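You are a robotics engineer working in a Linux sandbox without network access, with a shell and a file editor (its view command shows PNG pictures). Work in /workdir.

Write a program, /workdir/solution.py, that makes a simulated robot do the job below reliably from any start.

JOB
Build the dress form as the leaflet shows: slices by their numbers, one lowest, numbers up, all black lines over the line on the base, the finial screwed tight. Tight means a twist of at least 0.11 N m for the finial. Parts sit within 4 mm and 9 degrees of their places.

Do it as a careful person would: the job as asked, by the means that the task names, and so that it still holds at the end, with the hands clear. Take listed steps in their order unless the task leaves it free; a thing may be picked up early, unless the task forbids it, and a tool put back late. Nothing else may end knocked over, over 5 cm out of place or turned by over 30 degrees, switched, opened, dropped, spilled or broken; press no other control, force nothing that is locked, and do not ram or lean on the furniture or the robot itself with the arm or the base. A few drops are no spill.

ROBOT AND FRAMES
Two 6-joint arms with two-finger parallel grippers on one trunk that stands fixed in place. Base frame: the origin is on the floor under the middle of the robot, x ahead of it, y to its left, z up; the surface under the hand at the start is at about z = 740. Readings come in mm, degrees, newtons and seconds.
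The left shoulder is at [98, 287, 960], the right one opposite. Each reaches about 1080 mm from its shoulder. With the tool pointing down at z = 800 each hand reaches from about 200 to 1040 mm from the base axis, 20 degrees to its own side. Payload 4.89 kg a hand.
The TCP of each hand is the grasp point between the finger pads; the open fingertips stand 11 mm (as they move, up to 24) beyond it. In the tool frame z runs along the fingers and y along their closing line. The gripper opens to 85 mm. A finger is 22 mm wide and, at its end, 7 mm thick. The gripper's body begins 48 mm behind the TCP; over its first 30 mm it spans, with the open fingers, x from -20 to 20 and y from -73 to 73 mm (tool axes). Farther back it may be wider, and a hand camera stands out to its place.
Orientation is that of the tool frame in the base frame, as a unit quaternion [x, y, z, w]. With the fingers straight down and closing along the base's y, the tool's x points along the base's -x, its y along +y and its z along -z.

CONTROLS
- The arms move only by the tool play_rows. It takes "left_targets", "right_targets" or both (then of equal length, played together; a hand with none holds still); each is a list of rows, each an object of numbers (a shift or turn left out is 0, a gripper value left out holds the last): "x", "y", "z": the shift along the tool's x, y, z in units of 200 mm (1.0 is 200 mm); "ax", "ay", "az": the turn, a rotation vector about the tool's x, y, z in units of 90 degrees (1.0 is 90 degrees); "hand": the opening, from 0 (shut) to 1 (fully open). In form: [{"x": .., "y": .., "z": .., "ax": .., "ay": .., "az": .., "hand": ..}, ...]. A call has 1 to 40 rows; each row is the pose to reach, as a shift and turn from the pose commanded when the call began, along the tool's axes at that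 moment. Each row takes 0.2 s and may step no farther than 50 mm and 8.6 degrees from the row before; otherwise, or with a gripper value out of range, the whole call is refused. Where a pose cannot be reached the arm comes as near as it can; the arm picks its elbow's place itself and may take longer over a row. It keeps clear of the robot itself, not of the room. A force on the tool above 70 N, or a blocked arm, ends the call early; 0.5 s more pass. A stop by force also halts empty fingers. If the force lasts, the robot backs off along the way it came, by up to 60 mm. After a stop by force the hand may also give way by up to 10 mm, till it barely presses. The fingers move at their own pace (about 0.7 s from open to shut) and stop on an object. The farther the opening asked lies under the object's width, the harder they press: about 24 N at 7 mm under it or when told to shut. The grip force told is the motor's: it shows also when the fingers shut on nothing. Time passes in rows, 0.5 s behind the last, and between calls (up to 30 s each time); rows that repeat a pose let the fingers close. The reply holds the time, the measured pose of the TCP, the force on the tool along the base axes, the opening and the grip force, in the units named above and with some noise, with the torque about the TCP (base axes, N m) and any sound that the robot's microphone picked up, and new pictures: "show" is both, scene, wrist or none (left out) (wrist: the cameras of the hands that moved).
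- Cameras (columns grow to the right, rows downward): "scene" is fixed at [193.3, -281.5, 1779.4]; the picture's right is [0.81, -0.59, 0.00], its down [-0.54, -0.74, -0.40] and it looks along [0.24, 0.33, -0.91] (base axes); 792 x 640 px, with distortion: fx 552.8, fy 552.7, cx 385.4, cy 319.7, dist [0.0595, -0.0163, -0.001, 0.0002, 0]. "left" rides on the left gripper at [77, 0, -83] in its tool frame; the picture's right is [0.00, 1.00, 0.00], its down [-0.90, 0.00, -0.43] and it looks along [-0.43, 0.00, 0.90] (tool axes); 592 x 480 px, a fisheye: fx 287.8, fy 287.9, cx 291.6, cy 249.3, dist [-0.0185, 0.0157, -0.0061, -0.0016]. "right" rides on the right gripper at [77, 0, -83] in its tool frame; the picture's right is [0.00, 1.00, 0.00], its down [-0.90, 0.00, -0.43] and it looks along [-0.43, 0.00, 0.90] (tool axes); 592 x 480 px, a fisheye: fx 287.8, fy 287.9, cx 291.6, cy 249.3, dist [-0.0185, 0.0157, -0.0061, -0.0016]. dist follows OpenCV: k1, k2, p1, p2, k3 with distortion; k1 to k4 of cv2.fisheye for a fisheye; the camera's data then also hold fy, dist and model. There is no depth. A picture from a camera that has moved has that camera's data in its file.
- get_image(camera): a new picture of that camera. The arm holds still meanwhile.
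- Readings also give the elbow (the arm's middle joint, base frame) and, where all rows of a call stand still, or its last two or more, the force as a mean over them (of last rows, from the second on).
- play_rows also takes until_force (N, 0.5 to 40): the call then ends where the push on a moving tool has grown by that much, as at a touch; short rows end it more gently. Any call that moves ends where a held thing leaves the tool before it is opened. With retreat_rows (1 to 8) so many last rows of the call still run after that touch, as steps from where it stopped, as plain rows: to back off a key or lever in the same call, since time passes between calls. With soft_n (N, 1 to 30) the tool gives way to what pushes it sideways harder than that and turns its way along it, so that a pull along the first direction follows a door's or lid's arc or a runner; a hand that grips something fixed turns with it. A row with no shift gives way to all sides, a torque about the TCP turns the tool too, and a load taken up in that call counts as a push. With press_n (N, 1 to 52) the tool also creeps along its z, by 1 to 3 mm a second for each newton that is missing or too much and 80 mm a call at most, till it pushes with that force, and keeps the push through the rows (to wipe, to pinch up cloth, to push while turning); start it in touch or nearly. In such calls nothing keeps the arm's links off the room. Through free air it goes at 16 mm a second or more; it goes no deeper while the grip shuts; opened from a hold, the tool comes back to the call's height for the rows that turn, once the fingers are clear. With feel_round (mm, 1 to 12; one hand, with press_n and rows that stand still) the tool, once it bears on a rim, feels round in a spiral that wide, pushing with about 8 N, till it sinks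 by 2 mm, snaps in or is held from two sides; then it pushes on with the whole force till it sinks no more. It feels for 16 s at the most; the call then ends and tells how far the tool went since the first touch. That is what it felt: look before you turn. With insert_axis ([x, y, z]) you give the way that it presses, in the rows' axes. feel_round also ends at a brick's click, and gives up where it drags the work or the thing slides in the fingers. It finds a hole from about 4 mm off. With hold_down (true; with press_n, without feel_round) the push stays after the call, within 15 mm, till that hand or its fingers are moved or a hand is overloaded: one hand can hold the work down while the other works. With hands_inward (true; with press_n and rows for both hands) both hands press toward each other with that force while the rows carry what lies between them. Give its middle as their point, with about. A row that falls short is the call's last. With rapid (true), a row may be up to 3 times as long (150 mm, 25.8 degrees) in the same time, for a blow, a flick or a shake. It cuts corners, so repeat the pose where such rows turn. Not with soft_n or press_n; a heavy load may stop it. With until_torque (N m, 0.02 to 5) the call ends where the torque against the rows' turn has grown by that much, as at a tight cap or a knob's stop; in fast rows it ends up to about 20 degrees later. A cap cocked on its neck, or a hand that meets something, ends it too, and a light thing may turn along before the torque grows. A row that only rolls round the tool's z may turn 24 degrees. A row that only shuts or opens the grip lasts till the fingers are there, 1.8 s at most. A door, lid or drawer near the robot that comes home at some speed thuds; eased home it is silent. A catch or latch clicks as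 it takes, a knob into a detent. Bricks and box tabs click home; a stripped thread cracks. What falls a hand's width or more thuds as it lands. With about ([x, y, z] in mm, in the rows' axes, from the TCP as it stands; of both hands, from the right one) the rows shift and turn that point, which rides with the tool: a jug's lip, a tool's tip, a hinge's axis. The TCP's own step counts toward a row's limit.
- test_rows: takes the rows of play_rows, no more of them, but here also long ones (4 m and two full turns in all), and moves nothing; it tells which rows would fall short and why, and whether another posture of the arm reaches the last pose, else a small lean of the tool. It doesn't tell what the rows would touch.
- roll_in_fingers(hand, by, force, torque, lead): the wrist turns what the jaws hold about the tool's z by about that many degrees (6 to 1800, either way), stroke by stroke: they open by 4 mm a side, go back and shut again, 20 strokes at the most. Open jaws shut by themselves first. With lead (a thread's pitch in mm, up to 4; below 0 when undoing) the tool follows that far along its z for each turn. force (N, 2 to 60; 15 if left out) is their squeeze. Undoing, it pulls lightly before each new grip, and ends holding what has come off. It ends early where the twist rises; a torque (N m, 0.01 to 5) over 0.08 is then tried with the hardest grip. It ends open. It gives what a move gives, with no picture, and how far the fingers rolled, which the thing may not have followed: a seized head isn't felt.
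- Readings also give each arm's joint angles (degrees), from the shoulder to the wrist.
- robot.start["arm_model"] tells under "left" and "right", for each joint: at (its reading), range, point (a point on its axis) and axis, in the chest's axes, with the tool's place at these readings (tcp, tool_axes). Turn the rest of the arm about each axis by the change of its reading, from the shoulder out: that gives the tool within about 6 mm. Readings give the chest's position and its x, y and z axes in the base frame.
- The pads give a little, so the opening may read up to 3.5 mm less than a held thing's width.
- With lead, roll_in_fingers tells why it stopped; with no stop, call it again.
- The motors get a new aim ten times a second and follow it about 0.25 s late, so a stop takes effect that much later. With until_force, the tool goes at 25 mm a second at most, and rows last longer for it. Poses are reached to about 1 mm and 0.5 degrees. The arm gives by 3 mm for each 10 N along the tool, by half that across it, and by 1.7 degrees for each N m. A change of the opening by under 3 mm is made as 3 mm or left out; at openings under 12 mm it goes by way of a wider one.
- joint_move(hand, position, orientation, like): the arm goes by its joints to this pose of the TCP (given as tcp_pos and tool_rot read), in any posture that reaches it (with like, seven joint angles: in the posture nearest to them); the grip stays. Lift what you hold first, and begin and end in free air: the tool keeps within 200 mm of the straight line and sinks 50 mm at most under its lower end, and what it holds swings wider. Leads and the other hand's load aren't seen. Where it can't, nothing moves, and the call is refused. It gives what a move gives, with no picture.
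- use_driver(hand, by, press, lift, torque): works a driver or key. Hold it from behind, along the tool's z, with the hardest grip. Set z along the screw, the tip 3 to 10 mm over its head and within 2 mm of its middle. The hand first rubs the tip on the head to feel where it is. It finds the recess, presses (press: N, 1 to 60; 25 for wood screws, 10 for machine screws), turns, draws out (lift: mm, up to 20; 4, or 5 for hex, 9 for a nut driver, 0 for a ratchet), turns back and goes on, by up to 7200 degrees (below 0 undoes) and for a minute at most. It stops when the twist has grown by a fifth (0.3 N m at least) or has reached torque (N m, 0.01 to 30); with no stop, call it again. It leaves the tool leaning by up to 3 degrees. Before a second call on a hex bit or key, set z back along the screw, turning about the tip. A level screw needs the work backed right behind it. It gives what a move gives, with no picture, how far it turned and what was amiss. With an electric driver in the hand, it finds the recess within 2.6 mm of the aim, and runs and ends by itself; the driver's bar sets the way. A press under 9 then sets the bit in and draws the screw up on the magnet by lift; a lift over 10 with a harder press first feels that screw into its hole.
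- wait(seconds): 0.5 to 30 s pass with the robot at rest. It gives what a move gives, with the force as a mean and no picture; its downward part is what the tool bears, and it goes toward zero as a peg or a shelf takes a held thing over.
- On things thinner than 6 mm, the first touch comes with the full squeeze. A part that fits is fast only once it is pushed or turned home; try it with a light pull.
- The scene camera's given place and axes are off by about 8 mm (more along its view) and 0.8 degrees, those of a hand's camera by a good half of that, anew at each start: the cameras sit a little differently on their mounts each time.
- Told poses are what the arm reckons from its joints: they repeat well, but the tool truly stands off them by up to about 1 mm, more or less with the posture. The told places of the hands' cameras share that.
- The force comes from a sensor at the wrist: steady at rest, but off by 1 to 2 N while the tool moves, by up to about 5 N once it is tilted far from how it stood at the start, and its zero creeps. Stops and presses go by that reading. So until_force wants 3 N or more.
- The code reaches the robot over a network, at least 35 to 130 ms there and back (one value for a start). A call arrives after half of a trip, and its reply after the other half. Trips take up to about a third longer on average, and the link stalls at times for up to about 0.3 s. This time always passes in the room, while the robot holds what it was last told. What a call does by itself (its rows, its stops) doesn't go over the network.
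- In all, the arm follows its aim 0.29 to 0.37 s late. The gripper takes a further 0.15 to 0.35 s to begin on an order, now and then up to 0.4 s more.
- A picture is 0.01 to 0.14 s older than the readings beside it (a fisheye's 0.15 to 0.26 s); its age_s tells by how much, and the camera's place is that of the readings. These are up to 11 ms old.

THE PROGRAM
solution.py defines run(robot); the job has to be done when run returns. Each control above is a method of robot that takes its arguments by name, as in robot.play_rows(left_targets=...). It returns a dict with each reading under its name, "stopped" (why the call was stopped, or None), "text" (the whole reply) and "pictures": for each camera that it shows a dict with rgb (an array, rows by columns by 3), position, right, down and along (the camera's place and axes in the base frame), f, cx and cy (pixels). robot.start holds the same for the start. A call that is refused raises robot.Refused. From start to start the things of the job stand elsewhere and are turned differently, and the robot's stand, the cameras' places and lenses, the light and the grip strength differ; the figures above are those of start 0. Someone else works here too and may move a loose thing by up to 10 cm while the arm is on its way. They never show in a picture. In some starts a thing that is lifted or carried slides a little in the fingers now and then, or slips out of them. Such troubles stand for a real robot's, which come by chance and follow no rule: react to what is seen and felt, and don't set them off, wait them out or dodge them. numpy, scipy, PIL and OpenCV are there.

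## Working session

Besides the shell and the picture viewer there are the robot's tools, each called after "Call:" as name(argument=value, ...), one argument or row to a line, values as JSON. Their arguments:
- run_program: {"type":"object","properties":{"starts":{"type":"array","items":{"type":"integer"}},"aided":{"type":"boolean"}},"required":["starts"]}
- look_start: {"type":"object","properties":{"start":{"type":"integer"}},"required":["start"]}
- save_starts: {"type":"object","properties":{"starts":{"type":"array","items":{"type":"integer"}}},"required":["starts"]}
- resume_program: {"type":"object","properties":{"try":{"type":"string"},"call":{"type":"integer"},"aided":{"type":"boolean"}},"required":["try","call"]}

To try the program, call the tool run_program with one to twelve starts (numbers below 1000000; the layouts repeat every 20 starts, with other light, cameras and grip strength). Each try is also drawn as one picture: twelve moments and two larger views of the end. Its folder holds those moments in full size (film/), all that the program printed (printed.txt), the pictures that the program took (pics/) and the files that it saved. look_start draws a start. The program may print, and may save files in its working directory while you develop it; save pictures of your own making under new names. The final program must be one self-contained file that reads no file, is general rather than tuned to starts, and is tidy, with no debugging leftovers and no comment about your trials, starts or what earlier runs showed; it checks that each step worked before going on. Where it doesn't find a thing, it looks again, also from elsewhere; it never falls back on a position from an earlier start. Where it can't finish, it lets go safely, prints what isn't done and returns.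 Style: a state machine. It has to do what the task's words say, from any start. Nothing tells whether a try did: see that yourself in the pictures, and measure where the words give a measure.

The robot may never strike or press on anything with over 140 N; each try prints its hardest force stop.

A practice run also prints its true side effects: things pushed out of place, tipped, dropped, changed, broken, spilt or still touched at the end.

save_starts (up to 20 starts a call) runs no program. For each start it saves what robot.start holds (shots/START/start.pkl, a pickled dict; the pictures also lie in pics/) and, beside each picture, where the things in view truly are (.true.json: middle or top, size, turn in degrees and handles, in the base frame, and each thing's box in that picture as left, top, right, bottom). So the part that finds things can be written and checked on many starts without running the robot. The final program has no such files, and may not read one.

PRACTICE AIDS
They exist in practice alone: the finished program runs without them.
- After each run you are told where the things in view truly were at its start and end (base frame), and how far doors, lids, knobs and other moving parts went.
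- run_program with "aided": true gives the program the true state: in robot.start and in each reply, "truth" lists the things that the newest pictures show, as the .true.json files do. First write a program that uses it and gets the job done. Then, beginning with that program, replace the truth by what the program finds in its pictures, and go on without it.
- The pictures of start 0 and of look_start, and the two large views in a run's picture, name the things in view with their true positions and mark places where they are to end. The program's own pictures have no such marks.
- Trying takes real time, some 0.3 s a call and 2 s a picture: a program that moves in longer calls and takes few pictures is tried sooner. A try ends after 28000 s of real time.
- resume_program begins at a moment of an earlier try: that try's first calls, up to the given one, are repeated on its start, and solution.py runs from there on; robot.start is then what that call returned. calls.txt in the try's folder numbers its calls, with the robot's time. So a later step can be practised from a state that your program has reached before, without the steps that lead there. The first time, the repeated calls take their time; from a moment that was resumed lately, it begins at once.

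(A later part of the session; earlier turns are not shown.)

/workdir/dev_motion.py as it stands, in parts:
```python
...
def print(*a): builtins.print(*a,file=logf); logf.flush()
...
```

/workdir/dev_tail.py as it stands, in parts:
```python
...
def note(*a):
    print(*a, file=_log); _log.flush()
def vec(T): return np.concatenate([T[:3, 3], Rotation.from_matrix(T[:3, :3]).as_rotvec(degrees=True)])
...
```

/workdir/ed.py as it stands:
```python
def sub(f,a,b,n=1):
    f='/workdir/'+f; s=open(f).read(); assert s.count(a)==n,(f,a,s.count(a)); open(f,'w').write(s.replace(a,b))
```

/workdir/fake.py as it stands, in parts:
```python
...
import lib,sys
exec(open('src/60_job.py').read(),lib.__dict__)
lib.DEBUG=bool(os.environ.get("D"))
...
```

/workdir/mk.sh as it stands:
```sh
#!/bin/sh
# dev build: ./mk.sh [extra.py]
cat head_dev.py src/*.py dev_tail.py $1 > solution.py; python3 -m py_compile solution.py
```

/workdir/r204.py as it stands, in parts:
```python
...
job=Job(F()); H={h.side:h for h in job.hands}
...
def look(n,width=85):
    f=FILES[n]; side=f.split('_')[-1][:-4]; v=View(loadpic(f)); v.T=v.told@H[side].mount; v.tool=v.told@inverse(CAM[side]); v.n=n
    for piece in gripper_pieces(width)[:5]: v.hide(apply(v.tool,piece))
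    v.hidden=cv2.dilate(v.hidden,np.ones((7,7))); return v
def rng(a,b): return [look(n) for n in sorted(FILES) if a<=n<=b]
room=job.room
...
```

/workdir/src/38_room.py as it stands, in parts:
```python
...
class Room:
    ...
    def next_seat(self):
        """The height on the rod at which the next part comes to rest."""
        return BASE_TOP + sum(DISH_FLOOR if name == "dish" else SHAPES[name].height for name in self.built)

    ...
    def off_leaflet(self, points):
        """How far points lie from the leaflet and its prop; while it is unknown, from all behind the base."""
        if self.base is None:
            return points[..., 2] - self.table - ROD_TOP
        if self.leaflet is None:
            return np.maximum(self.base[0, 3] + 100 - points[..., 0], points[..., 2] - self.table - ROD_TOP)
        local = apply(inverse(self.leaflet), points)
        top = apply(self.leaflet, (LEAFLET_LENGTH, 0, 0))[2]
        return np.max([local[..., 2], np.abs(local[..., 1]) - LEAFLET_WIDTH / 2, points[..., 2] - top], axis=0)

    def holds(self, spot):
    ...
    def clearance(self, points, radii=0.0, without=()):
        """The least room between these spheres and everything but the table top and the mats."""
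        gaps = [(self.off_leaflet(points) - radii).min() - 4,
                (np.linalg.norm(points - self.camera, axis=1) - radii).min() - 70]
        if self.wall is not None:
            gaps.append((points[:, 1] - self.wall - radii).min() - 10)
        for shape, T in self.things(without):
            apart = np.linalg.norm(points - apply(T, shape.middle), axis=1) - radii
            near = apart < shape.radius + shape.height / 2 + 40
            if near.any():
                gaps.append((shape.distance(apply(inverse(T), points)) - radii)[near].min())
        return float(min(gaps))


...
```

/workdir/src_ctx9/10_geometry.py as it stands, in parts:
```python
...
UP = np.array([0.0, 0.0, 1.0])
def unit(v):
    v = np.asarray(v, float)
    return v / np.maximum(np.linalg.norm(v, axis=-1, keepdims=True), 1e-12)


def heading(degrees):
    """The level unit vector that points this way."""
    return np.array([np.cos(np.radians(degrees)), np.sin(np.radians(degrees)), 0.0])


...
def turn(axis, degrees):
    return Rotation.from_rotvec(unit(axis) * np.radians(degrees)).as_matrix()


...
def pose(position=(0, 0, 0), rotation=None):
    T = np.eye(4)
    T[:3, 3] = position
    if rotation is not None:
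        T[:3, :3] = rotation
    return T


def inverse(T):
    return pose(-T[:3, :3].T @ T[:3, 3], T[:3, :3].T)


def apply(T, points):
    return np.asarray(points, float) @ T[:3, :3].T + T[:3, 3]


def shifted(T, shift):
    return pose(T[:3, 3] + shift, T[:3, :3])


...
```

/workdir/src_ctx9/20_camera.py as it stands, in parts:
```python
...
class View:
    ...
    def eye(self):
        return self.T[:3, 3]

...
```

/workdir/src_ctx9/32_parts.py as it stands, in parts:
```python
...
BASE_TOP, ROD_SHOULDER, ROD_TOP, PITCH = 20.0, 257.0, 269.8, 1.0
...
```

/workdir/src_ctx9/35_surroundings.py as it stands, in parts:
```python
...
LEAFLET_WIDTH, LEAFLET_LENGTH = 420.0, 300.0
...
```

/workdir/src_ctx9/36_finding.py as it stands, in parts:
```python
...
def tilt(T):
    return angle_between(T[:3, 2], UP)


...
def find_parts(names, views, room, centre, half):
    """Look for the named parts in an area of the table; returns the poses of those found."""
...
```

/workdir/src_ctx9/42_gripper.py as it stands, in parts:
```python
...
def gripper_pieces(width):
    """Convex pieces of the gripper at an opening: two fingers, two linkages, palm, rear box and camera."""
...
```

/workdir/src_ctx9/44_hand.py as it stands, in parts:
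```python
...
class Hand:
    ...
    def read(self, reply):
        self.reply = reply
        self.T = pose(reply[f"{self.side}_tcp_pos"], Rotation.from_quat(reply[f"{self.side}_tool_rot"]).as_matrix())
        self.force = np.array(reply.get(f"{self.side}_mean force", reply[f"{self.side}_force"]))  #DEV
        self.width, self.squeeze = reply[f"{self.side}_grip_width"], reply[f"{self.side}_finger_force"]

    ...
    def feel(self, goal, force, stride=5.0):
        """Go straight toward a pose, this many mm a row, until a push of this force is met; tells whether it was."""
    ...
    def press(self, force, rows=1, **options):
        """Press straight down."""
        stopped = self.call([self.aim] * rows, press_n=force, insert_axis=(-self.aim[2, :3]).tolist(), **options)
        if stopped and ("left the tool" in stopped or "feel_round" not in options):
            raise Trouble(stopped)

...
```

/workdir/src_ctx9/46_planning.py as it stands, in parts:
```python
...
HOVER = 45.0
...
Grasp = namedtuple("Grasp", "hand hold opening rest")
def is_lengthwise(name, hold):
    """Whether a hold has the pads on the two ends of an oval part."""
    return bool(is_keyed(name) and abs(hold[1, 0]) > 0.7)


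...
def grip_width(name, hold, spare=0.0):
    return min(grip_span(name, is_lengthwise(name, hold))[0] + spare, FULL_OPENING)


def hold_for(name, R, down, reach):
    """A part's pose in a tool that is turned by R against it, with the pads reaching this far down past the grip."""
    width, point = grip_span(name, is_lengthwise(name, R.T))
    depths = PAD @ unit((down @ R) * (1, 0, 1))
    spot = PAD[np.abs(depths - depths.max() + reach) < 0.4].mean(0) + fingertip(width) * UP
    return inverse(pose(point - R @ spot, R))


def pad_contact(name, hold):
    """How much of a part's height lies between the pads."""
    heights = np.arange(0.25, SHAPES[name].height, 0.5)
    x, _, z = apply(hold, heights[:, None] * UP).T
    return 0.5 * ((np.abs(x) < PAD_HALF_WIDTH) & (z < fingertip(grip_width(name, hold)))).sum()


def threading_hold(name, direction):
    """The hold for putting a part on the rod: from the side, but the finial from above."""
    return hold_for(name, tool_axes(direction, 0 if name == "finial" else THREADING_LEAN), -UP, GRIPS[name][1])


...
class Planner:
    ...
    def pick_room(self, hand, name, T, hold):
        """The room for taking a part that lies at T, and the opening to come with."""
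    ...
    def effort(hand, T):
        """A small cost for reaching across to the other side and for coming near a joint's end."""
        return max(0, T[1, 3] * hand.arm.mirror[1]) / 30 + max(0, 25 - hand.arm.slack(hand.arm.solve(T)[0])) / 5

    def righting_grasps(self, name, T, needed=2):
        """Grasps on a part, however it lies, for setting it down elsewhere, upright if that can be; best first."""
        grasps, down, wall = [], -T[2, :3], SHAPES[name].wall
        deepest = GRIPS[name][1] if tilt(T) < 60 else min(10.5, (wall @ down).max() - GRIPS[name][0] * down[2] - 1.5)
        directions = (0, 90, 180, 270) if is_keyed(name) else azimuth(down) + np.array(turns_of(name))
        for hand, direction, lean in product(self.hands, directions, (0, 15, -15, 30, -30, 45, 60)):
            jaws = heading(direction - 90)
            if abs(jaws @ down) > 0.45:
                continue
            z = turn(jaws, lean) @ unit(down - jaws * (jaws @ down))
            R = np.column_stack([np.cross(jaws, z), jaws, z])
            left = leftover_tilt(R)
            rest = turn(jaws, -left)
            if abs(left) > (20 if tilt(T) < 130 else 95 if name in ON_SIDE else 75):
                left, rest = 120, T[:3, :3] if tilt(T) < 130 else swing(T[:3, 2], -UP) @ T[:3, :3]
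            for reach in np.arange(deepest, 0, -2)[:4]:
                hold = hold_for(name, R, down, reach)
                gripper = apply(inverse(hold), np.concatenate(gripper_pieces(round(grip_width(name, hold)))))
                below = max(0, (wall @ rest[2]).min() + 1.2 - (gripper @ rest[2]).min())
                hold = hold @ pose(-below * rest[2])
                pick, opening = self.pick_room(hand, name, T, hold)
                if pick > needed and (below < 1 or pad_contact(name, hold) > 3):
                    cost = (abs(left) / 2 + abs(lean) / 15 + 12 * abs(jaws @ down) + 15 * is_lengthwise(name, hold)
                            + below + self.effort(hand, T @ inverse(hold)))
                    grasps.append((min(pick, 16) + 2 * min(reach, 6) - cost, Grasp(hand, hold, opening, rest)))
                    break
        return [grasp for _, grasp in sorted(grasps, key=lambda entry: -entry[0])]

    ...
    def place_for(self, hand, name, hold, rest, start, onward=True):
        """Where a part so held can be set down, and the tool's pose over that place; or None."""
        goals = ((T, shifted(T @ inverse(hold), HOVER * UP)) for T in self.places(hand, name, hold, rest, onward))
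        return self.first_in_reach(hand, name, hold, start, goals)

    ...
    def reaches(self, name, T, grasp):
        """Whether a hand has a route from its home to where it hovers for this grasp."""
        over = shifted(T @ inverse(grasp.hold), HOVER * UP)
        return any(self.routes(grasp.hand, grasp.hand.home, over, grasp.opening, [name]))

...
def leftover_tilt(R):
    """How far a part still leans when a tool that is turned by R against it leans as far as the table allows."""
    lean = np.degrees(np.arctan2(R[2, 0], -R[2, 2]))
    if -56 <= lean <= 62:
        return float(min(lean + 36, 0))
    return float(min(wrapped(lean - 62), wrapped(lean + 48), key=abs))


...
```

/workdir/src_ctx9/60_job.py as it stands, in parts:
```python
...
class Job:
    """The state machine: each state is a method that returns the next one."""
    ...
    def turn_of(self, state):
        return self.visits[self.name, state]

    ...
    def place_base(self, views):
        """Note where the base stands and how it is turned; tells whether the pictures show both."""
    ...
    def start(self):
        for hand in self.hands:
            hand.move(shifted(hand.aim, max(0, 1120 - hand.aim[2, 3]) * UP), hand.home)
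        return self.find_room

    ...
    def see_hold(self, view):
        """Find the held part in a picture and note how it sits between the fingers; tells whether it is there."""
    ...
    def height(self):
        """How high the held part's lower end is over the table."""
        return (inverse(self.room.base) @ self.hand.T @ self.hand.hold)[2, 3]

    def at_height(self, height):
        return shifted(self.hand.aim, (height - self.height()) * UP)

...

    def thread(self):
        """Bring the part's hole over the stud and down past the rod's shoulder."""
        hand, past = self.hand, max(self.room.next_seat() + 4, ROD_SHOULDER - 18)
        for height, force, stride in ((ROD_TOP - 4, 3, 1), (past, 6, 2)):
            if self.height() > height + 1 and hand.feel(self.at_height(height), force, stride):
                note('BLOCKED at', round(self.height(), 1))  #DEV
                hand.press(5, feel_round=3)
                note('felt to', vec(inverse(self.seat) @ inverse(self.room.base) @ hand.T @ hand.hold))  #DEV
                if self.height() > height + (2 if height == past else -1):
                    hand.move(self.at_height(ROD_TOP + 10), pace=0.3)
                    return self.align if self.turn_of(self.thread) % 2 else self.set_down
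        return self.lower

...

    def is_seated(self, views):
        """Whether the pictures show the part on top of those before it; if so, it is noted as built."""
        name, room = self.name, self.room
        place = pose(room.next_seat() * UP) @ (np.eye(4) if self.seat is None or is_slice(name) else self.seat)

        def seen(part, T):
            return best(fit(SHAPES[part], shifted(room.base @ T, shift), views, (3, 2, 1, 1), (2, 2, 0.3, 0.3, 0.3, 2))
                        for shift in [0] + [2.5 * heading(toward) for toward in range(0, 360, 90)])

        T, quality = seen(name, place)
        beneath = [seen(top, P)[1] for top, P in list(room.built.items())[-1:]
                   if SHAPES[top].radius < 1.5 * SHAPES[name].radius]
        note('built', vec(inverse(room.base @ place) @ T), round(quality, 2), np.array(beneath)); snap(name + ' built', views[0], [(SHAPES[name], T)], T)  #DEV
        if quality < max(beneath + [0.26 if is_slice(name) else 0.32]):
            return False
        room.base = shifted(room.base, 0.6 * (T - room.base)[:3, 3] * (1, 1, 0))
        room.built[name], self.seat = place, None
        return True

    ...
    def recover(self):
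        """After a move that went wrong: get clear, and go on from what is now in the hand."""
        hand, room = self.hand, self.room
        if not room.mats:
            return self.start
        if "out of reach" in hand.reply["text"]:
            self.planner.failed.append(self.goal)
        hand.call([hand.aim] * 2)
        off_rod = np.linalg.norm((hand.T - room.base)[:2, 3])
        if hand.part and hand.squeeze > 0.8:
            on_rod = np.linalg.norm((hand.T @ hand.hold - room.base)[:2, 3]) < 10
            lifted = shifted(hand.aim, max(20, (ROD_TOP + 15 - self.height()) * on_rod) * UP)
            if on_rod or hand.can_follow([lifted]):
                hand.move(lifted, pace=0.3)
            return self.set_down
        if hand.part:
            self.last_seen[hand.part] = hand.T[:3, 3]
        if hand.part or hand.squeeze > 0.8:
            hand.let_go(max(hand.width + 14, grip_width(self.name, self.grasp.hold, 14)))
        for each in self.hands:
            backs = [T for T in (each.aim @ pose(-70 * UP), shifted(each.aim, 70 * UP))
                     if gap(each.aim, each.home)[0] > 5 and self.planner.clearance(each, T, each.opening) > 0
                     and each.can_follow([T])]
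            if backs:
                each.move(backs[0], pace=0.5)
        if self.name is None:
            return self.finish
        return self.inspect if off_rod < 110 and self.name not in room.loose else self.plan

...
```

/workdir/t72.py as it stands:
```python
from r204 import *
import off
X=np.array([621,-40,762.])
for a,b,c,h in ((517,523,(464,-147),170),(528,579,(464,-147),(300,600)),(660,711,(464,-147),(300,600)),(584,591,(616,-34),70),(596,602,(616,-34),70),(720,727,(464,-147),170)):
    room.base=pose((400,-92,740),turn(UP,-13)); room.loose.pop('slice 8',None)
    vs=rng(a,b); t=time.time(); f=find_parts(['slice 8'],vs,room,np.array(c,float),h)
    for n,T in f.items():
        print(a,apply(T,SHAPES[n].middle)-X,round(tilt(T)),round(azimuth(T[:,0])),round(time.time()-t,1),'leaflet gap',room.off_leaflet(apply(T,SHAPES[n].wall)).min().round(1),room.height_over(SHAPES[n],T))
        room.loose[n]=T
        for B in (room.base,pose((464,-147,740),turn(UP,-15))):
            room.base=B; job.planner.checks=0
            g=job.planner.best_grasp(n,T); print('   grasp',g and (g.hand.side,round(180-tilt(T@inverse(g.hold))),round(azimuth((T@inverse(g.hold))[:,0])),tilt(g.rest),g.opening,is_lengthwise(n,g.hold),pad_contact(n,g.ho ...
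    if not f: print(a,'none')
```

```bash
cd /workdir && cat src/42_gripper.py; cat > t73.py <<'EOF'
from r204 import *
room.base=pose((400,-92,740),turn(UP,-13)); name='slice 8'
T=find_parts([name],rng(596,602),room,np.array((616,-34.)),70)[name]; room.loose[name]=T; pl=job.planner
down=-T[2,:3]
for hand,direction,lean in product(job.hands,(90,270),(0,15,-15,30,-30,45,60)):
    jaws=heading(direction-90); z=turn(jaws,lean)@unit(down-jaws*(jaws@down)); R=np.column_stack([np.cross(jaws,z),jaws,z])
    out=[]
    for reach in (4.5,2.5,0.5,-3,-7,-10):
        hold=hold_for(name,R,down,max(reach,0.4))@pose(down*max(0,-reach)); tool=T@inverse(hold)
        g=apply(tool,np.concatenate(gripper_pieces(round(grip_width(name,hold)))))
        out.append((round(pl.pick_room(hand,name,T,hold)[0],1),round(room.off_leaflet(g).min(),1)))
    print(hand.side,direction,lean,'z',tool[:3,2],'left',round(leftover_tilt(R)),np.array(out).ravel())
EOF
python3 t73.py
```

```text
# ----------------------------------------------------------------------------- the gripper (tool frame, mm)

FULL_OPENING = 85.0
PAD_HALF_WIDTH = 11.0


def fingertip(width):
    """How far the fingertips stand beyond the TCP at this opening."""
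    return np.sqrt(57.0 ** 2 - ((width - 11.8) / 2) ** 2) - 32.7


def prism(x0, x1, corners, spacing=11.0):
    """Points on the edges of a polygon in y and z that is drawn out along x."""
    corners = np.array(corners, float)
    rim = np.concatenate([np.linspace(a, b, int(np.linalg.norm(b - a) / spacing) + 1, endpoint=False)
                          for a, b in zip(corners, np.roll(corners, -1, 0))])
    return np.array([(x, y, z) for x in np.linspace(x0, x1, int((x1 - x0) / 18) + 2) for y, z in rim])


@lru_cache(maxsize=None)
def gripper_pieces(width):
    """Convex pieces of the gripper at an opening: two fingers, two linkages, palm, rear box and camera."""
    tip, y = fingertip(width), width / 2
    finger = prism(-PAD_HALF_WIDTH, PAD_HALF_WIDTH, [(y, tip), (y + 7, tip), (y + 13, tip - 6), (y + 13, tip - 38),
                                                     (y, tip - 38)])
    linkage = prism(-18, 18, [(y, tip - 38), (y + 31, tip - 44), (68, -78), (64, -92), (8, -80)], 16)
    other = np.array([1, -1, 1])
    return (finger, finger * other, linkage, linkage * other,
            prism(-15, 15, [(-22, -48), (22, -48), (40, -80), (-40, -80)], 16),
            prism(-55, -29, [(-22, -82), (22, -82), (22, -118), (-22, -118)], 16),
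            prism(58, 94, [(-17, -84), (17, -84), (17, -113), (-17, -113)], 18))


left 90 0 z [ 0.   -0.13 -0.99] left 0 [-99.   -5.8 -99.   -4.7 -99.   -3.7 -99.   -2.3 -99.   -0.3 -99.    1.2]
left 90 15 z [-0.25 -0.14 -0.96] left 9 [-99.  -17.2 -99.  -13.3 -99.   -9.3 -99.   -7.8 -99.   -5.7 -99.   -4.2]
left 90 -15 z [ 0.26 -0.12 -0.96] left 0 [-99.   -4.7 -99.   -6.6 -99.   -8.5 -99.   -7.  -99.   -5.  -99.   -3.4]
left 90 30 z [-0.5  -0.13 -0.86] left 24 [-99.  -40.  -99.  -38.  -99.  -36.  -99.  -34.6 -99.  -32.6 -99.  -31.1]
left 90 -30 z [ 0.5  -0.1  -0.86] left 0 [-99.   -4.7 -99.   -4.6 -99.   -4.7 -99.   -3.  -99.   -1.  -99.    0.5]
left 90 45 z [-0.7  -0.12 -0.7 ] left 39 [-99.  -71.  -99.  -70.1 -99.  -69.1 -99.  -67.6 -99.  -65.5 -99.  -64. ]
left 90 60 z [-0.86 -0.09 -0.5 ] left 54 [-99.  -97.7 -99.  -97.6 -99.  -97.6 -99.  -95.9 -99.  -93.9 -99.  -92.4]
left 270 0 z [ 0.   -0.13 -0.99] left -8 [-99.  -23.3 -99.  -22.2 -99.  -21.2 -99.  -19.3 -99.  -17.2 -99.  -15.7]
left 270 15 z [ 0.26 -0.12 -0.96] left -5 [-99.   -4.7 -99.   -6.6 -99.   -8.5 -99.   -7.  -99.   -5.  -99.   -3.4]
left 270 -15 z [-0.25 -0.14 -0.96] left -23 [-99.  -53.8 -99.  -49.9 -99.  -45.9 -99.  -44.4 -99.  -42.4 -99.  -40.9]
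left 270 30 z [ 0.5  -0.1  -0.86] left 0 [-99.   -4.7 -99.   -4.6 -99.   -4.7 -99.   -3.  -99.   -1.  -99.    0.5]
left 270 -30 z [-0.5  -0.13 -0.86] left -38 [-99.  -78.7 -99.  -76.7 -99.  -74.7 -99.  -73.3 -99.  -71.3 -99.  -69.8]
left 270 45 z [ 0.71 -0.07 -0.7 ] left 0 [-99.   -1.6 -99.   -0.6 -99.    0.4 -99.    1.9 -99.    3.9   1.4   5.4]
left 270 60 z [ 0.87 -0.04 -0.5 ] left 0 [-99.    1.5 -99.    3.4 -99.    5.4 -99.    6.8 -99.    8.8 -99.   10.3]
right 90 0 z [ 0.   -0.13 -0.99] left 0 [-99.   -5.8 -99.   -4.7 -99.   -3.7 -99.   -2.3 -99.   -0.3 -99.    1.2]
right 90 15 z [-0.25 -0.14 -0.96] left 9 [-99.  -17.2 -99.  -13.3 -99.   -9.3 -99.   -7.8 -99.   -5.7 -99.   -4.2]
right 90 -15 z [ 0.26 -0.12 -0.96] left 0 [-99.   -4.7 -99.   -6.6 -99.   -8.5 -99.   -7.  -99.   -5.  -99.   -3.4]
right 90 30 z [-0.5  -0.13 -0.86] left 24 [-99.  -40.  -99.  -38.  -99.  -36.  -99.  -34.6 -99.  -32.6 -99.  -31.1]
right 90 -30 z [ 0.5  -0.1  -0.86] left 0 [-99.   -4.7 -99.   -4.6 -99.   -4.7 -99.   -3.  -99.   -1.  -99.    0.5]
right 90 45 z [-0.7  -0.12 -0.7 ] left 39 [-99.  -71.  -99.  -70.1 -99.  -69.1 -99.  -67.6 -99.  -65.5 -99.  -64. ]
right 90 60 z [-0.86 -0.09 -0.5 ] left 54 [-99.  -97.7 -99.  -97.6 -99.  -97.6 -99.  -95.9 -99.  -93.9 -99.  -92.4]
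right 270 0 z [ 0.   -0.13 -0.99] left -8 [-99.  -23.3 -99.  -22.2 -99.  -21.2 -99.  -19.3 -99.  -17.2 -99.  -15.7]
right 270 15 z [ 0.26 -0.12 -0.96] left -5 [-99.   -4.7 -99.   -6.6 -99.   -8.5 -99.   -7.  -99.   -5.  -99.   -3.4]
right 270 -15 z [-0.25 -0.14 -0.96] left -23 [-99.  -53.8 -99.  -49.9 -99.  -45.9 -99.  -44.4 -99.  -42.4 -99.  -40.9]
right 270 30 z [ 0.5  -0.1  -0.86] left 0 [-99.   -4.7 -99.   -4.6 -99.   -4.7 -99.   -3.  -99.   -1.  -99.    0.5]
right 270 -30 z [-0.5  -0.13 -0.86] left -38 [-99.  -78.7 -99.  -76.7 -99.  -74.7 -99.  -73.3 -99.  -71.3 -99.  -69.8]
right 270 45 z [ 0.71 -0.07 -0.7 ] left 0 [-99.   -1.6 -99.   -0.6 -99.    0.4 -99.    1.9 -99.    3.9 -99.    5.4]
right 270 60 z [ 0.87 -0.04 -0.5 ] left 0 [-99.    1.5 -99.    3.4 -99.    5.4 -99.    6.8 -99.    8.8 -99.   10.3]
```

```bash
cd /workdir && python3 - <<'EOF'
from ed import sub
sub('src/46_planning.py','''                hold = hold @ pose(-below * rest[2])
                pick, opening = self.pick_room(hand, name, T, hold)
                if pick > needed and (below < 1 or pad_contact(name, hold) > 3):
                    cost = (abs(left) / 2 + abs(lean) / 15 + 12 * abs(jaws @ down) + 15 * is_lengthwise(name, hold)
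                            + below + self.effort(hand, T @ inverse(hold)))
''','''                behind = max(0, 7.5 - self.room.off_leaflet(apply(T, gripper + below * rest[2])).min())
                hold = hold @ pose(-below * rest[2] - behind * self.room.leaflet[:3, 2] @ T[:3, :3])
                pick, opening = self.pick_room(hand, name, T, hold)
                if pick > needed and (below + behind < 1 or pad_contact(name, hold) > 3):
                    cost = (abs(left) / 2 + abs(lean) / 15 + 12 * abs(jaws @ down) + 15 * is_lengthwise(name, hold)
                            + below + behind + self.effort(hand, T @ inverse(hold)))
''')
EOF
python3 t72.py
```

```text
517 [-5.45  3.22 -1.34] 123 -97 4.0 leaflet gap 2.5 -0.2862217544785608
   grasp ('right', 8, 173, 122.90529232752179, 85.0, True, np.float64(7.0)) 4197
   grasp ('right', 8, 173, 122.90529232752179, 85.0, True, np.float64(7.0)) 1496
528 [-2.14 -0.35 -3.48] 56 92 7.1 leaflet gap -0.4 -1.0860767209430833
   grasp None 852
   grasp None 780
660 [-2.13 -0.58 -4.21] 55 92 8.4 leaflet gap -1.0 -1.700401642969723
   grasp None 852
   grasp None 780
584 [-2.3  -0.67 -2.48] 57 92 0.7 leaflet gap 0.6 -0.1959217562748563
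   grasp None 852
   grasp None 780
596 [-2.3  -0.17 -3.23] 57 92 0.8 leaflet gap 0.2 -0.9192022231192141
   grasp None 852
   grasp None 780
720 [-2.61 -0.5  -1.52] 57 92 2.3 leaflet gap 1.3 0.7759624572620396
   grasp None 852
   grasp None 780
```

```bash
cd /workdir && cat > t73.py <<'EOF'
from r204 import *
room.base=pose((400,-92,740),turn(UP,-13)); name='slice 8'
T=find_parts([name],rng(596,602),room,np.array((616,-34.)),70)[name]; room.loose[name]=T; pl=job.planner
down=-T[2,:3]
for hand,direction,lean in product(job.hands,(90,270),(0,15,-15,30,-30,45,60)):
    jaws=heading(direction-90); z=turn(jaws,lean)@unit(down-jaws*(jaws@down)); R=np.column_stack([np.cross(jaws,z),jaws,z])
    out=[]
    if (T[:3,:3]@z)[0]<-0.1: continue
    for reach in (4.5,0.5):
        hold=hold_for(name,R,down,reach)
        gripper = apply(inverse(hold), np.concatenate(gripper_pieces(round(grip_width(name, hold)))))
        behind = max(0, 7.5 - room.off_leaflet(apply(T, gripper)).min()); hold=hold@pose(-behind*room.leaflet[:3,2]@T[:3,:3]); tool=T@inverse(hold)
        out.append([behind,pad_contact(name,hold),pl.clearance(hand,tool,grip_width(name,hold),[name])]+[pl.clearance(hand,shifted(tool,l*UP),grip_width(name,hold,11),[name]) for l in (0,45)])
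    print(hand.side,direction,lean,'z',tool[:3,2],'left',round(leftover_tilt(R)),np.array(out).ravel())
for g in pl.righting_grasps(name,T):
    over=shifted(T@inverse(g.hold),HOVER*UP)
    print(g.hand.side,over[:3,2],pl.reaches(name,T,g),pl.place_for(g.hand,name,g.hold,g.rest,over) is not None)
EOF
python3 t73.py
```

```text
left 90 0 z [ 0.   -0.13 -0.99] left 0 [13.28  0.    3.5   4.75 27.39 11.22  0.    3.5   4.75 27.39]
left 90 -15 z [ 0.26 -0.12 -0.96] left 0 [12.15  0.    3.5   5.34 27.98 15.99  0.    3.5   5.34 27.98]
left 90 -30 z [ 0.5  -0.1  -0.86] left 0 [12.22  0.    3.5   5.79 28.43 12.16  0.    3.5   5.79 28.43]
left 270 0 z [ 0.   -0.13 -0.99] left -8 [30.76  0.    3.5   3.5  26.14 28.71  0.    3.5   3.5  26.14]
left 270 15 z [ 0.26 -0.12 -0.96] left -5 [12.15  0.    3.5   5.34 27.98 15.99  0.    3.5   5.34 27.98]
left 270 30 z [ 0.5  -0.1  -0.86] left 0 [12.22  0.    3.5   5.79 28.43 12.16  0.    3.5   5.79 28.43]
left 270 45 z [ 0.71 -0.07 -0.7 ] left 0 [ 9.07  0.    3.5   3.66 16.44  7.09  0.    3.5   4.66 17.5 ]
left 270 60 z [ 0.87 -0.04 -0.5 ] left 0 [  6.05   0.   -18.32 -18.32 -13.33   2.07   0.   -17.59 -17.59 -13.2 ]
right 90 0 z [ 0.   -0.13 -0.99] left 0 [13.28  0.    3.5   4.75 27.39 11.22  0.    3.5   4.75 27.39]
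right 90 -15 z [ 0.26 -0.12 -0.96] left 0 [12.15  0.    2.49  2.49  2.49 15.99  0.    3.5   5.34  6.07]
right 90 -30 z [ 0.5  -0.1  -0.86] left 0 [ 12.22   0.   -32.45 -32.45 -32.45  12.16   0.   -31.23 -31.23 -31.23]
right 270 0 z [ 0.   -0.13 -0.99] left -8 [30.76  0.    3.5   3.5  26.14 28.71  0.    3.5   3.5  26.14]
right 270 15 z [ 0.26 -0.12 -0.96] left -5 [12.15  0.    2.49  2.49  2.49 15.99  0.    3.5   5.34  6.07]
right 270 30 z [ 0.5  -0.1  -0.86] left 0 [ 12.22   0.   -32.45 -32.45 -32.45  12.16   0.   -31.23 -31.23 -31.23]
right 270 45 z [ 0.71 -0.07 -0.7 ] left 0 [  9.07   0.   -53.63 -53.63 -43.91   7.09   0.   -53.61 -53.61 -41.12]
right 270 60 z [ 0.87 -0.04 -0.5 ] left 0 [  6.05   0.   -51.12 -51.12 -55.93   2.07   0.   -52.99 -52.99 -55.93]
```

```bash
cd /workdir && python3 - <<'EOF'
from ed import sub
sub('src/38_room.py','''        top = apply(self.leaflet, (LEAFLET_LENGTH, 0, 0))[2]
        return np.max([local[..., 2], np.abs(local[..., 1]) - LEAFLET_WIDTH / 2, points[..., 2] - top], axis=0)
''','''        top, side = apply(self.leaflet, (LEAFLET_LENGTH, 0, 0))[2] + 4, LEAFLET_WIDTH / 2 + 4
        return np.max([local[..., 2], np.abs(local[..., 1]) - side, points[..., 2] - top], axis=0)
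''')
sub('src/38_room.py','''        gaps = [(self.off_leaflet(points) - radii).min() - 4,''','''        gaps = [(self.off_leaflet(points) - radii).min() - 1,''')
sub('src/46_planning.py','max(0, 7.5 - self.room.off_leaflet','max(0, 3.5 - self.room.off_leaflet')
sub('src/46_planning.py','if tilt(T) < 60 else min(10.5','if tilt(T) < 45 else min(10.5')
EOF
python3 t72.py
```

```text
517 [-5.45  3.22 -1.34] 123 -97 6.9 leaflet gap 2.5 -0.2862217544785608
   grasp ('left', 31, 177, 122.90529232752179, 85.0, True, np.float64(5.0)) 2658
   grasp ('left', 31, 177, 122.90529232752179, 85.0, True, np.float64(5.0)) 1365
528 [-2.14 -0.35 -3.48] 56 92 8.1 leaflet gap -0.4 -1.0860767209430833
   grasp ('right', 7, -178, 0.0, 85.0, True, np.float64(7.0)) 1295
   grasp ('right', 7, -178, 0.0, 85.0, True, np.float64(7.0)) 849
660 [-2.13 -0.58 -4.21] 55 92 7.8 leaflet gap -1.0 -1.700401642969723
   grasp ('right', 8, -178, 0.0, 85.0, True, np.float64(6.5)) 1274
   grasp ('right', 8, -178, 0.0, 85.0, True, np.float64(6.5)) 849
584 [-2.3  -0.67 -2.48] 57 92 0.7 leaflet gap 0.6 -0.1959217562748563
   grasp ('right', 8, -178, 0.0, 85.0, True, np.float64(8.0)) 1274
   grasp ('right', 8, -178, 0.0, 85.0, True, np.float64(8.0)) 848
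596 [-2.3  -0.17 -3.23] 57 92 0.8 leaflet gap 0.2 -0.9192022231192141
   grasp ('right', 8, -178, 0.0, 85.0, True, np.float64(7.5)) 1274
   grasp ('right', 8, -178, 0.0, 85.0, True, np.float64(7.5)) 848
720 [-2.61 -0.5  -1.52] 57 92 2.2 leaflet gap 1.3 0.7759624572620396
   grasp ('left', 31, 6, 0.0, 85.0, True, np.float64(4.0)) 922
   grasp ('left', 31, 6, 0.0, 85.0, True, np.float64(4.0)) 878
```

```bash
cd /workdir && cat > tmp/exp_head.py <<'EOF'
import numpy as np
from scipy.spatial.transform import Rotation
def run(robot):
    f=open('log.txt','w')
    def log(tag,r):
        f.write('== '+tag+' '+' | '.join(l.replace('right_','') for l in r['text'].split('\n') if not l.startswith(('left','chest','truth','right_joint','right joints','right_elbow')))+'\n'); f.flush()
    def truth():
        r=robot.get_image(camera='right')
        for t in r.get('truth') or []:
            if 'base' in t['name'] or ('slice' in t['name'] and t['centre'][2]>918): f.write('   '+str(t)[:170]+'\n')
    r=robot.start; log('start',r); truth()
    R=Rotation.from_quat(r['right_tool_rot']).as_matrix(); up=R[2]
    def rows(d,n): return [dict(zip('xyz',map(float,up*d*(k+1)/n/200))) for k in range(n)]
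EOF
cp tmp/exp_head.py solution.py; cat >> solution.py <<'EOF'
    for k in range(6):
        r=robot.play_rows(right_targets=rows(-3,2)+rows(-3,1)*3); log(f'down {3*k+3}',r)
        if r['right_force'][2]>25: break
    truth()
    r=robot.play_rows(right_targets=[dict(hand=56/85)]*3); log('open',r); truth()
EOF
```

```text
(no output)
```

Call:
resume_program(
  try="024_start204",
  call=418,
  aided=true,
)

```text
start 204: the program ran to its end; ended at 814 s after 10 calls; force stops 0; side effects: form slice8 is still touched; picture: runs/028_start204/film.png
truly, at the start (base frame, mm): dress form base middle [464.0, -147.0, 875.0], turned -15.0 degrees; stem ball middle [443.0, -568.0, 762.0], turned 35.0 degrees; pin dish middle [503.0, 117.0, 754.0], turned -138.0 degrees; stem column middle [524.0, 11.0, 765.0], turned -15.0 degrees; hip plate middle [482.0, -316.0, 752.0], turned 4.0 degrees; body slice middle [356.0, -566.0, 754.0], turned -142.0 degrees; body slice middle [279.0, 115.0, 754.0], turned -86.0 degrees; body slice middle [246.0, -300.0, 754.0], turned 110.0 degrees; body slice middle [357.0, 215.0, 754.0], turned -98.0 degrees; body slice middle [435.0, 15.0, 754.0], turned -94.0 degrees; body slice middle [256.0, -514.0, 754.0], turned -167.0 degrees; body slice middle [277.0, 243.0, 754.0], turned -171.0 degrees; body slice middle [397.0, -454.0, 754.0], turned 158.0 degrees; body slice middle [387.0, 111.0, 754.0], turned -72.0 degrees; body slice middle [269.0, -421.0, 754.0], turned 95.0 degrees; body slice middle [487.0, 265.0, 753.0], turned -39.0 degrees
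truly, at the end (base frame, mm): dress form base middle [462.0, -146.0, 875.0], turned -13.0 degrees; stem ball middle [463.0, -146.0, 774.0], turned -46.0 degrees; pin dish middle [463.0, -146.0, 794.0], turned -151.0 degrees; stem column middle [462.0, -147.0, 808.0], turned -13.0 degrees; hip plate middle [462.0, -145.0, 830.0], turned -14.0 degrees; body slice middle [463.0, -143.0, 841.0], turned -13.0 degrees; body slice middle [462.0, -143.0, 853.0], turned -13.0 degrees; body slice middle [463.0, -143.0, 865.0], turned -14.0 degrees; body slice middle [462.0, -144.0, 877.0], turned -14.0 degrees; body slice middle [462.0, -145.0, 889.0], turned -13.0 degrees; body slice middle [462.0, -146.0, 901.0], turned -13.0 degrees; body slice middle [462.0, -147.0, 913.0], turned -13.0 degrees; body slice middle [461.0, -149.0, 972.0], turned -13.0 degrees; body slice middle [387.0, 111.0, 754.0], turned -72.0 degrees; body slice middle [269.0, -421.0, 754.0], turned 95.0 degrees; body slice middle [487.0, 265.0, 753.0], turned -39.0 degrees
```

```bash
cd /workdir && cp tmp/final_v2.py solution.py && cat runs/027_start204/log.txt | cut -c1-420
```

```text
cat: runs/027_start204/log.txt: No such file or directory
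```

```bash
cd /workdir && cat runs/028_start204/log.txt | cut -c1-420
```

```text
== start clock: 801.9 | tcp_pos: [450.5, -151.6, 1008.5] | tool_rot: [0.883, -0.104, 0.455, 0.051] | force: [1.2, -0.3, -2.3] | mean force: [0.73, -0.77, 2.31] | torque: [0.07, -0.23, 0.19] | grip_width: 47.6 | finger_force: 20.0 | the right tool went since the first touch: [-1.1, -3.9, -8.8] | stopped in row 1 (right hand): it sank and bears again, or is held from two sides; the commanded pose is now the measured on
   {'name': 'dress form base', 'centre': [462.0, -148.0, 876.0], 'size': [116.0, 116.0, 270.0], 'yaw': -13.0, 'tilt': 1, 'foot_top_z': [740.0, 1012.0]}
   {'name': 'body slice', 'centre': [461.0, -153.0, 993.0], 'size': [65.0, 48.0, 12.0], 'yaw': -13.0, 'tilt': 6, 'foot_top_z': [984.0, 1002.0]}
== down 3 clock: 803.7 | tcp_pos: [450.6, -151.6, 1008.3] | tool_rot: [0.882, -0.104, 0.456, 0.052] | force: [-1.1, 0.8, 5.7] | mean force: [-0.48, 0.68, 5.6] | torque: [-0.07, -0.22, 0.14] | grip_width: 47.6 | finger_force: 19.8
== down 6 clock: 805.4 | tcp_pos: [450.7, -151.3, 1008.1] | tool_rot: [0.881, -0.103, 0.459, 0.054] | force: [1.8, 0.1, 10.4] | mean force: [1.84, 0.2, 10.65] | torque: [-0.22, -0.25, 0.18] | grip_width: 47.6 | finger_force: 19.4
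== down 9 clock: 807.1 | tcp_pos: [450.9, -151.2, 1006.3] | tool_rot: [0.88, -0.105, 0.461, 0.05] | force: [1.3, 2.3, 14.5] | mean force: [1.32, 2.14, 14.76] | torque: [-0.11, -0.3, 0.13] | grip_width: 47.6 | finger_force: 19.9
== down 12 clock: 808.8 | tcp_pos: [451.0, -151.9, 996.5] | tool_rot: [0.883, -0.104, 0.455, 0.051] | force: [1.2, 0.4, -2.4] | mean force: [2.5, 1.18, 8.9] | torque: [0.06, -0.2, 0.12] | grip_width: 47.6 | finger_force: 19.5
== down 15 clock: 810.5 | tcp_pos: [450.9, -151.4, 994.3] | tool_rot: [0.883, -0.104, 0.456, 0.05] | force: [1.7, -0.2, -0.6] | mean force: [1.63, -0.11, -0.62] | torque: [0.16, -0.09, 0.2] | grip_width: 47.6 | finger_force: 19.7
== down 18 clock: 812.1 | tcp_pos: [450.9, -151.8, 991.1] | tool_rot: [0.883, -0.104, 0.456, 0.05] | force: [1.6, 0.3, -1.1] | mean force: [1.61, 0.39, -0.87] | torque: [0.1, -0.16, 0.16] | grip_width: 47.6 | finger_force: 20.0
   {'name': 'dress form base', 'centre': [462.0, -148.0, 876.0], 'size': [116.0, 116.0, 270.0], 'yaw': -13.0, 'tilt': 1, 'foot_top_z': [740.0, 1012.0]}
   {'name': 'body slice', 'centre': [460.0, -154.0, 976.0], 'size': [65.0, 48.0, 12.0], 'yaw': -13.0, 'tilt': 5, 'foot_top_z': [968.0, 985.0]}
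== open clock: 813.9 | tcp_pos: [451.0, -151.8, 991.1] | tool_rot: [0.883, -0.104, 0.456, 0.051] | force: [1.6, -0.8, -2.7] | mean force: [1.66, -0.38, -2.29] | torque: [0.04, -0.19, 0.12] | grip_width: 56.4 | finger_force: 0.5
   {'name': 'dress form base', 'centre': [462.0, -146.0, 875.0], 'size': [116.0, 116.0, 270.0], 'yaw': -13.0, 'tilt': 0, 'foot_top_z': [740.0, 1010.0]}
   {'name': 'body slice', 'centre': [461.0, -149.0, 972.0], 'size': [65.0, 48.0, 12.0], 'yaw': -13.0, 'tilt': 4, 'foot_top_z': [964.0, 980.0]}
```

```bash
cd /workdir && python3 - <<'EOF'
from ed import sub
s=open('src/60_job.py').read()
a=s.index('    def thread(self):'); b=s.index('    def is_seated(self, views):')
s=s[:a]+'''    def sink(self, height, force, stride):
        """Take the held part down to a height, feeling round if it is stopped twice; tells whether it got there."""
        for attempt in range(3):
            if self.height() < height + 1 or not self.hand.feel(self.at_height(height), force, stride):
                return True
            note('BLOCKED at', round(self.height(), 1), attempt)  #DEV
            if attempt == 1:
                self.hand.press(5, feel_round=3)
                note('felt to', vec(inverse(self.seat) @ inverse(self.room.base) @ self.hand.T @ self.hand.hold))  #DEV
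        return False

    def thread(self):
        """Bring the part's hole over the stud and down past the rod's shoulder."""
        past = max(self.room.next_seat() + 4, ROD_SHOULDER - 18)
        sunk = self.sink(ROD_TOP - 5, 3, 1) and self.sink(past, 6, 2)
        return self.lower if sunk or self.height() < ROD_SHOULDER - 4 else self.draw_off

    def lower(self):
        """Guide the part down the rod until it sits, more firmly where it binds."""
        hand, seat = self.hand, self.room.next_seat()
        for force in (7, 12, 16, 20):
            if self.height() > seat + 14:
                hand.feel(self.at_height(seat + 10), force)
                if self.height() > seat + 14: note('CAUGHT at', round(self.height(), 1))  #DEV
        hand.feel(self.at_height(seat - 2), 4, 1.5)
        if self.height() > seat + 4:
            hand.feel(self.at_height(seat - 2), 15, 1.5)
        note('seated at', round(self.height() - seat, 1))  #DEV
        return self.release if self.height() < seat + 14 else self.draw_off

    def draw_off(self):
        """The part doesn't go down: lift it off the rod, unless the form comes along with it."""
        again = self.turn_of(self.draw_off) % 2
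        if self.hand.feel(self.at_height(ROD_TOP + 10), 5, 1.5):
            note('HANGS at', round(self.height(), 1))  #DEV
            self.hand.feel(shifted(self.hand.aim, -15 * UP), 10, 1.5)
            return self.lower if again else self.release
        return self.align if again else self.set_down

'''+s[b:]
open('src/60_job.py','w').write(s)
sub('src/60_job.py','''        if hand.part:
            self.last_seen[hand.part] = hand.T[:3, 3]
''','''        if hand.part:
            print(f"Lost from the fingers: {hand.part}.")
            self.last_seen[hand.part] = hand.T[:3, 3]
''')
EOF
cat >> dev_tail.py <<'EOF'
_run = run
def run(robot):
    robot.start.setdefault("pictures", {}).setdefault("scene", {"position": (0, 0, 3000)})
    _run(robot)
EOF
cat > mkstate.py <<'EOF'
from r204 import *
def dump(clock,state):
    hands=[{k:getattr(h,k) for k in ('mount','aim','opening','part','hold')} for h in job.hands]
    grasp=job.grasp and (job.hands.index(job.grasp.hand),*job.grasp[1:])
    pickle.dump((room.__dict__,hands,job.hands.index(job.hand),grasp,job.seat,job.last_seen,state),open(f'runs/024_start204/state_{clock}.pkl','wb'))
def tp(p,q): return pose(p,Rotation.from_quat(q).as_matrix())
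for h in job.hands: h.aim=h.home
hand=job.hand=H['right']; B=room.base
job.place_base(rng(480,504)); print(vec(room.base)); dump(1493,'plan'); room.base=B
views=[look(458,44),look(460,44)]; hand.T=views[1].tool; hand.width=44.0; hand.part='slice 8'
hand.hold=hold=next(h for h in (threading_hold('slice 8',d) for d in (0,180)) if (hand.T@h)[0,0]>0)
job.grasp=Grasp(hand,hold,70,None); job.seat=np.eye(4); job.see_hold(views[1]); hand.opening=grip_width('slice 8',hold)-6.5; print(hand.opening)
hand.aim=tp([454.0,-147.5,1034.8],[0.879,-0.116,0.458,0.061]); dump(765.0,'thread')
hand.aim=tp([450.5,-151.6,1008.5],[0.883,-0.104,0.455,0.051]); dump(801.9,'draw_off')
EOF
python3 mkstate.py; cat > exp.py <<'EOF'
RESUME="024_start204"
_plan=Job.plan
def plan(self):
    return None if self.name!='slice 8' else _plan(self)
Job.plan=plan
EOF
./mk.sh exp.py
```

```text
[400.38 -89.66 740.     0.     0.   -15.5 ]
41.3
```

Call:
resume_program(
  try="024_start204",
  call=418,
  aided=true,
)

```text
start 204: the program ran to its end; ended at 822 s after 10 calls; force stops 0; side effects: none; picture: runs/029_start204/film.png
truly, at the start (base frame, mm): dress form base middle [464.0, -147.0, 875.0], turned -15.0 degrees; stem ball middle [443.0, -568.0, 762.0], turned 35.0 degrees; pin dish middle [503.0, 117.0, 754.0], turned -138.0 degrees; stem column middle [524.0, 11.0, 765.0], turned -15.0 degrees; hip plate middle [482.0, -316.0, 752.0], turned 4.0 degrees; body slice middle [356.0, -566.0, 754.0], turned -142.0 degrees; body slice middle [279.0, 115.0, 754.0], turned -86.0 degrees; body slice middle [246.0, -300.0, 754.0], turned 110.0 degrees; body slice middle [357.0, 215.0, 754.0], turned -98.0 degrees; body slice middle [435.0, 15.0, 754.0], turned -94.0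 degrees; body slice middle [256.0, -514.0, 754.0], turned -167.0 degrees; body slice middle [277.0, 243.0, 754.0], turned -171.0 degrees; body slice middle [397.0, -454.0, 754.0], turned 158.0 degrees; body slice middle [387.0, 111.0, 754.0], turned -72.0 degrees; body slice middle [269.0, -421.0, 754.0], turned 95.0 degrees; body slice middle [487.0, 265.0, 753.0], turned -39.0 degrees
truly, at the end (base frame, mm): dress form base middle [462.0, -146.0, 875.0], turned -13.0 degrees; stem ball middle [463.0, -146.0, 774.0], turned -46.0 degrees; pin dish middle [463.0, -146.0, 794.0], turned -151.0 degrees; stem column middle [462.0, -147.0, 808.0], turned -13.0 degrees; hip plate middle [462.0, -145.0, 830.0], turned -14.0 degrees; body slice middle [463.0, -143.0, 841.0], turned -13.0 degrees; body slice middle [462.0, -143.0, 853.0], turned -13.0 degrees; body slice middle [463.0, -143.0, 864.0], turned -14.0 degrees; body slice middle [462.0, -144.0, 876.0], turned -14.0 degrees; body slice middle [462.0, -145.0, 888.0], turned -13.0 degrees; body slice middle [462.0, -146.0, 900.0], turned -13.0 degrees; body slice middle [462.0, -147.0, 912.0], turned -13.0 degrees; body slice middle [462.0, -149.0, 924.0], turned -14.0 degrees; body slice middle [387.0, 111.0, 754.0], turned -72.0 degrees; body slice middle [269.0, -421.0, 754.0], turned 95.0 degrees; body slice middle [487.0, 265.0, 753.0], turned -39.0 degrees
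```

Call:
resume_program(
  try="024_start204",
  call=414,
  aided=true,
)

```text
start 204: the program ran to its end; ended at 823 s after 17 calls; force stops 0; side effects: none; picture: runs/030_start204/film.png
truly, at the start (base frame, mm): dress form base middle [464.0, -147.0, 875.0], turned -15.0 degrees; stem ball middle [443.0, -568.0, 762.0], turned 35.0 degrees; pin dish middle [503.0, 117.0, 754.0], turned -138.0 degrees; stem column middle [524.0, 11.0, 765.0], turned -15.0 degrees; hip plate middle [482.0, -316.0, 752.0], turned 4.0 degrees; body slice middle [356.0, -566.0, 754.0], turned -142.0 degrees; body slice middle [279.0, 115.0, 754.0], turned -86.0 degrees; body slice middle [246.0, -300.0, 754.0], turned 110.0 degrees; body slice middle [357.0, 215.0, 754.0], turned -98.0 degrees; body slice middle [435.0, 15.0, 754.0], turned -94.0 degrees; body slice middle [256.0, -514.0, 754.0], turned -167.0 degrees; body slice middle [277.0, 243.0, 754.0], turned -171.0 degrees; body slice middle [397.0, -454.0, 754.0], turned 158.0 degrees; body slice middle [387.0, 111.0, 754.0], turned -72.0 degrees; body slice middle [269.0, -421.0, 754.0], turned 95.0 degrees; body slice middle [487.0, 265.0, 753.0], turned -39.0 degrees
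truly, at the end (base frame, mm): dress form base middle [462.0, -146.0, 875.0], turned -12.0 degrees; stem ball middle [462.0, -147.0, 774.0], turned -45.0 degrees; pin dish middle [462.0, -146.0, 794.0], turned -150.0 degrees; stem column middle [462.0, -147.0, 808.0], turned -11.0 degrees; hip plate middle [461.0, -146.0, 830.0], turned -12.0 degrees; body slice middle [462.0, -143.0, 841.0], turned -12.0 degrees; body slice middle [462.0, -143.0, 853.0], turned -12.0 degrees; body slice middle [462.0, -144.0, 864.0], turned -12.0 degrees; body slice middle [462.0, -144.0, 876.0], turned -13.0 degrees; body slice middle [461.0, -146.0, 888.0], turned -12.0 degrees; body slice middle [461.0, -146.0, 900.0], turned -12.0 degrees; body slice middle [461.0, -147.0, 912.0], turned -12.0 degrees; body slice middle [461.0, -149.0, 924.0], turned -12.0 degrees; body slice middle [387.0, 111.0, 754.0], turned -72.0 degrees; body slice middle [269.0, -421.0, 754.0], turned 95.0 degrees; body slice middle [487.0, 265.0, 753.0], turned -39.0 degrees
```

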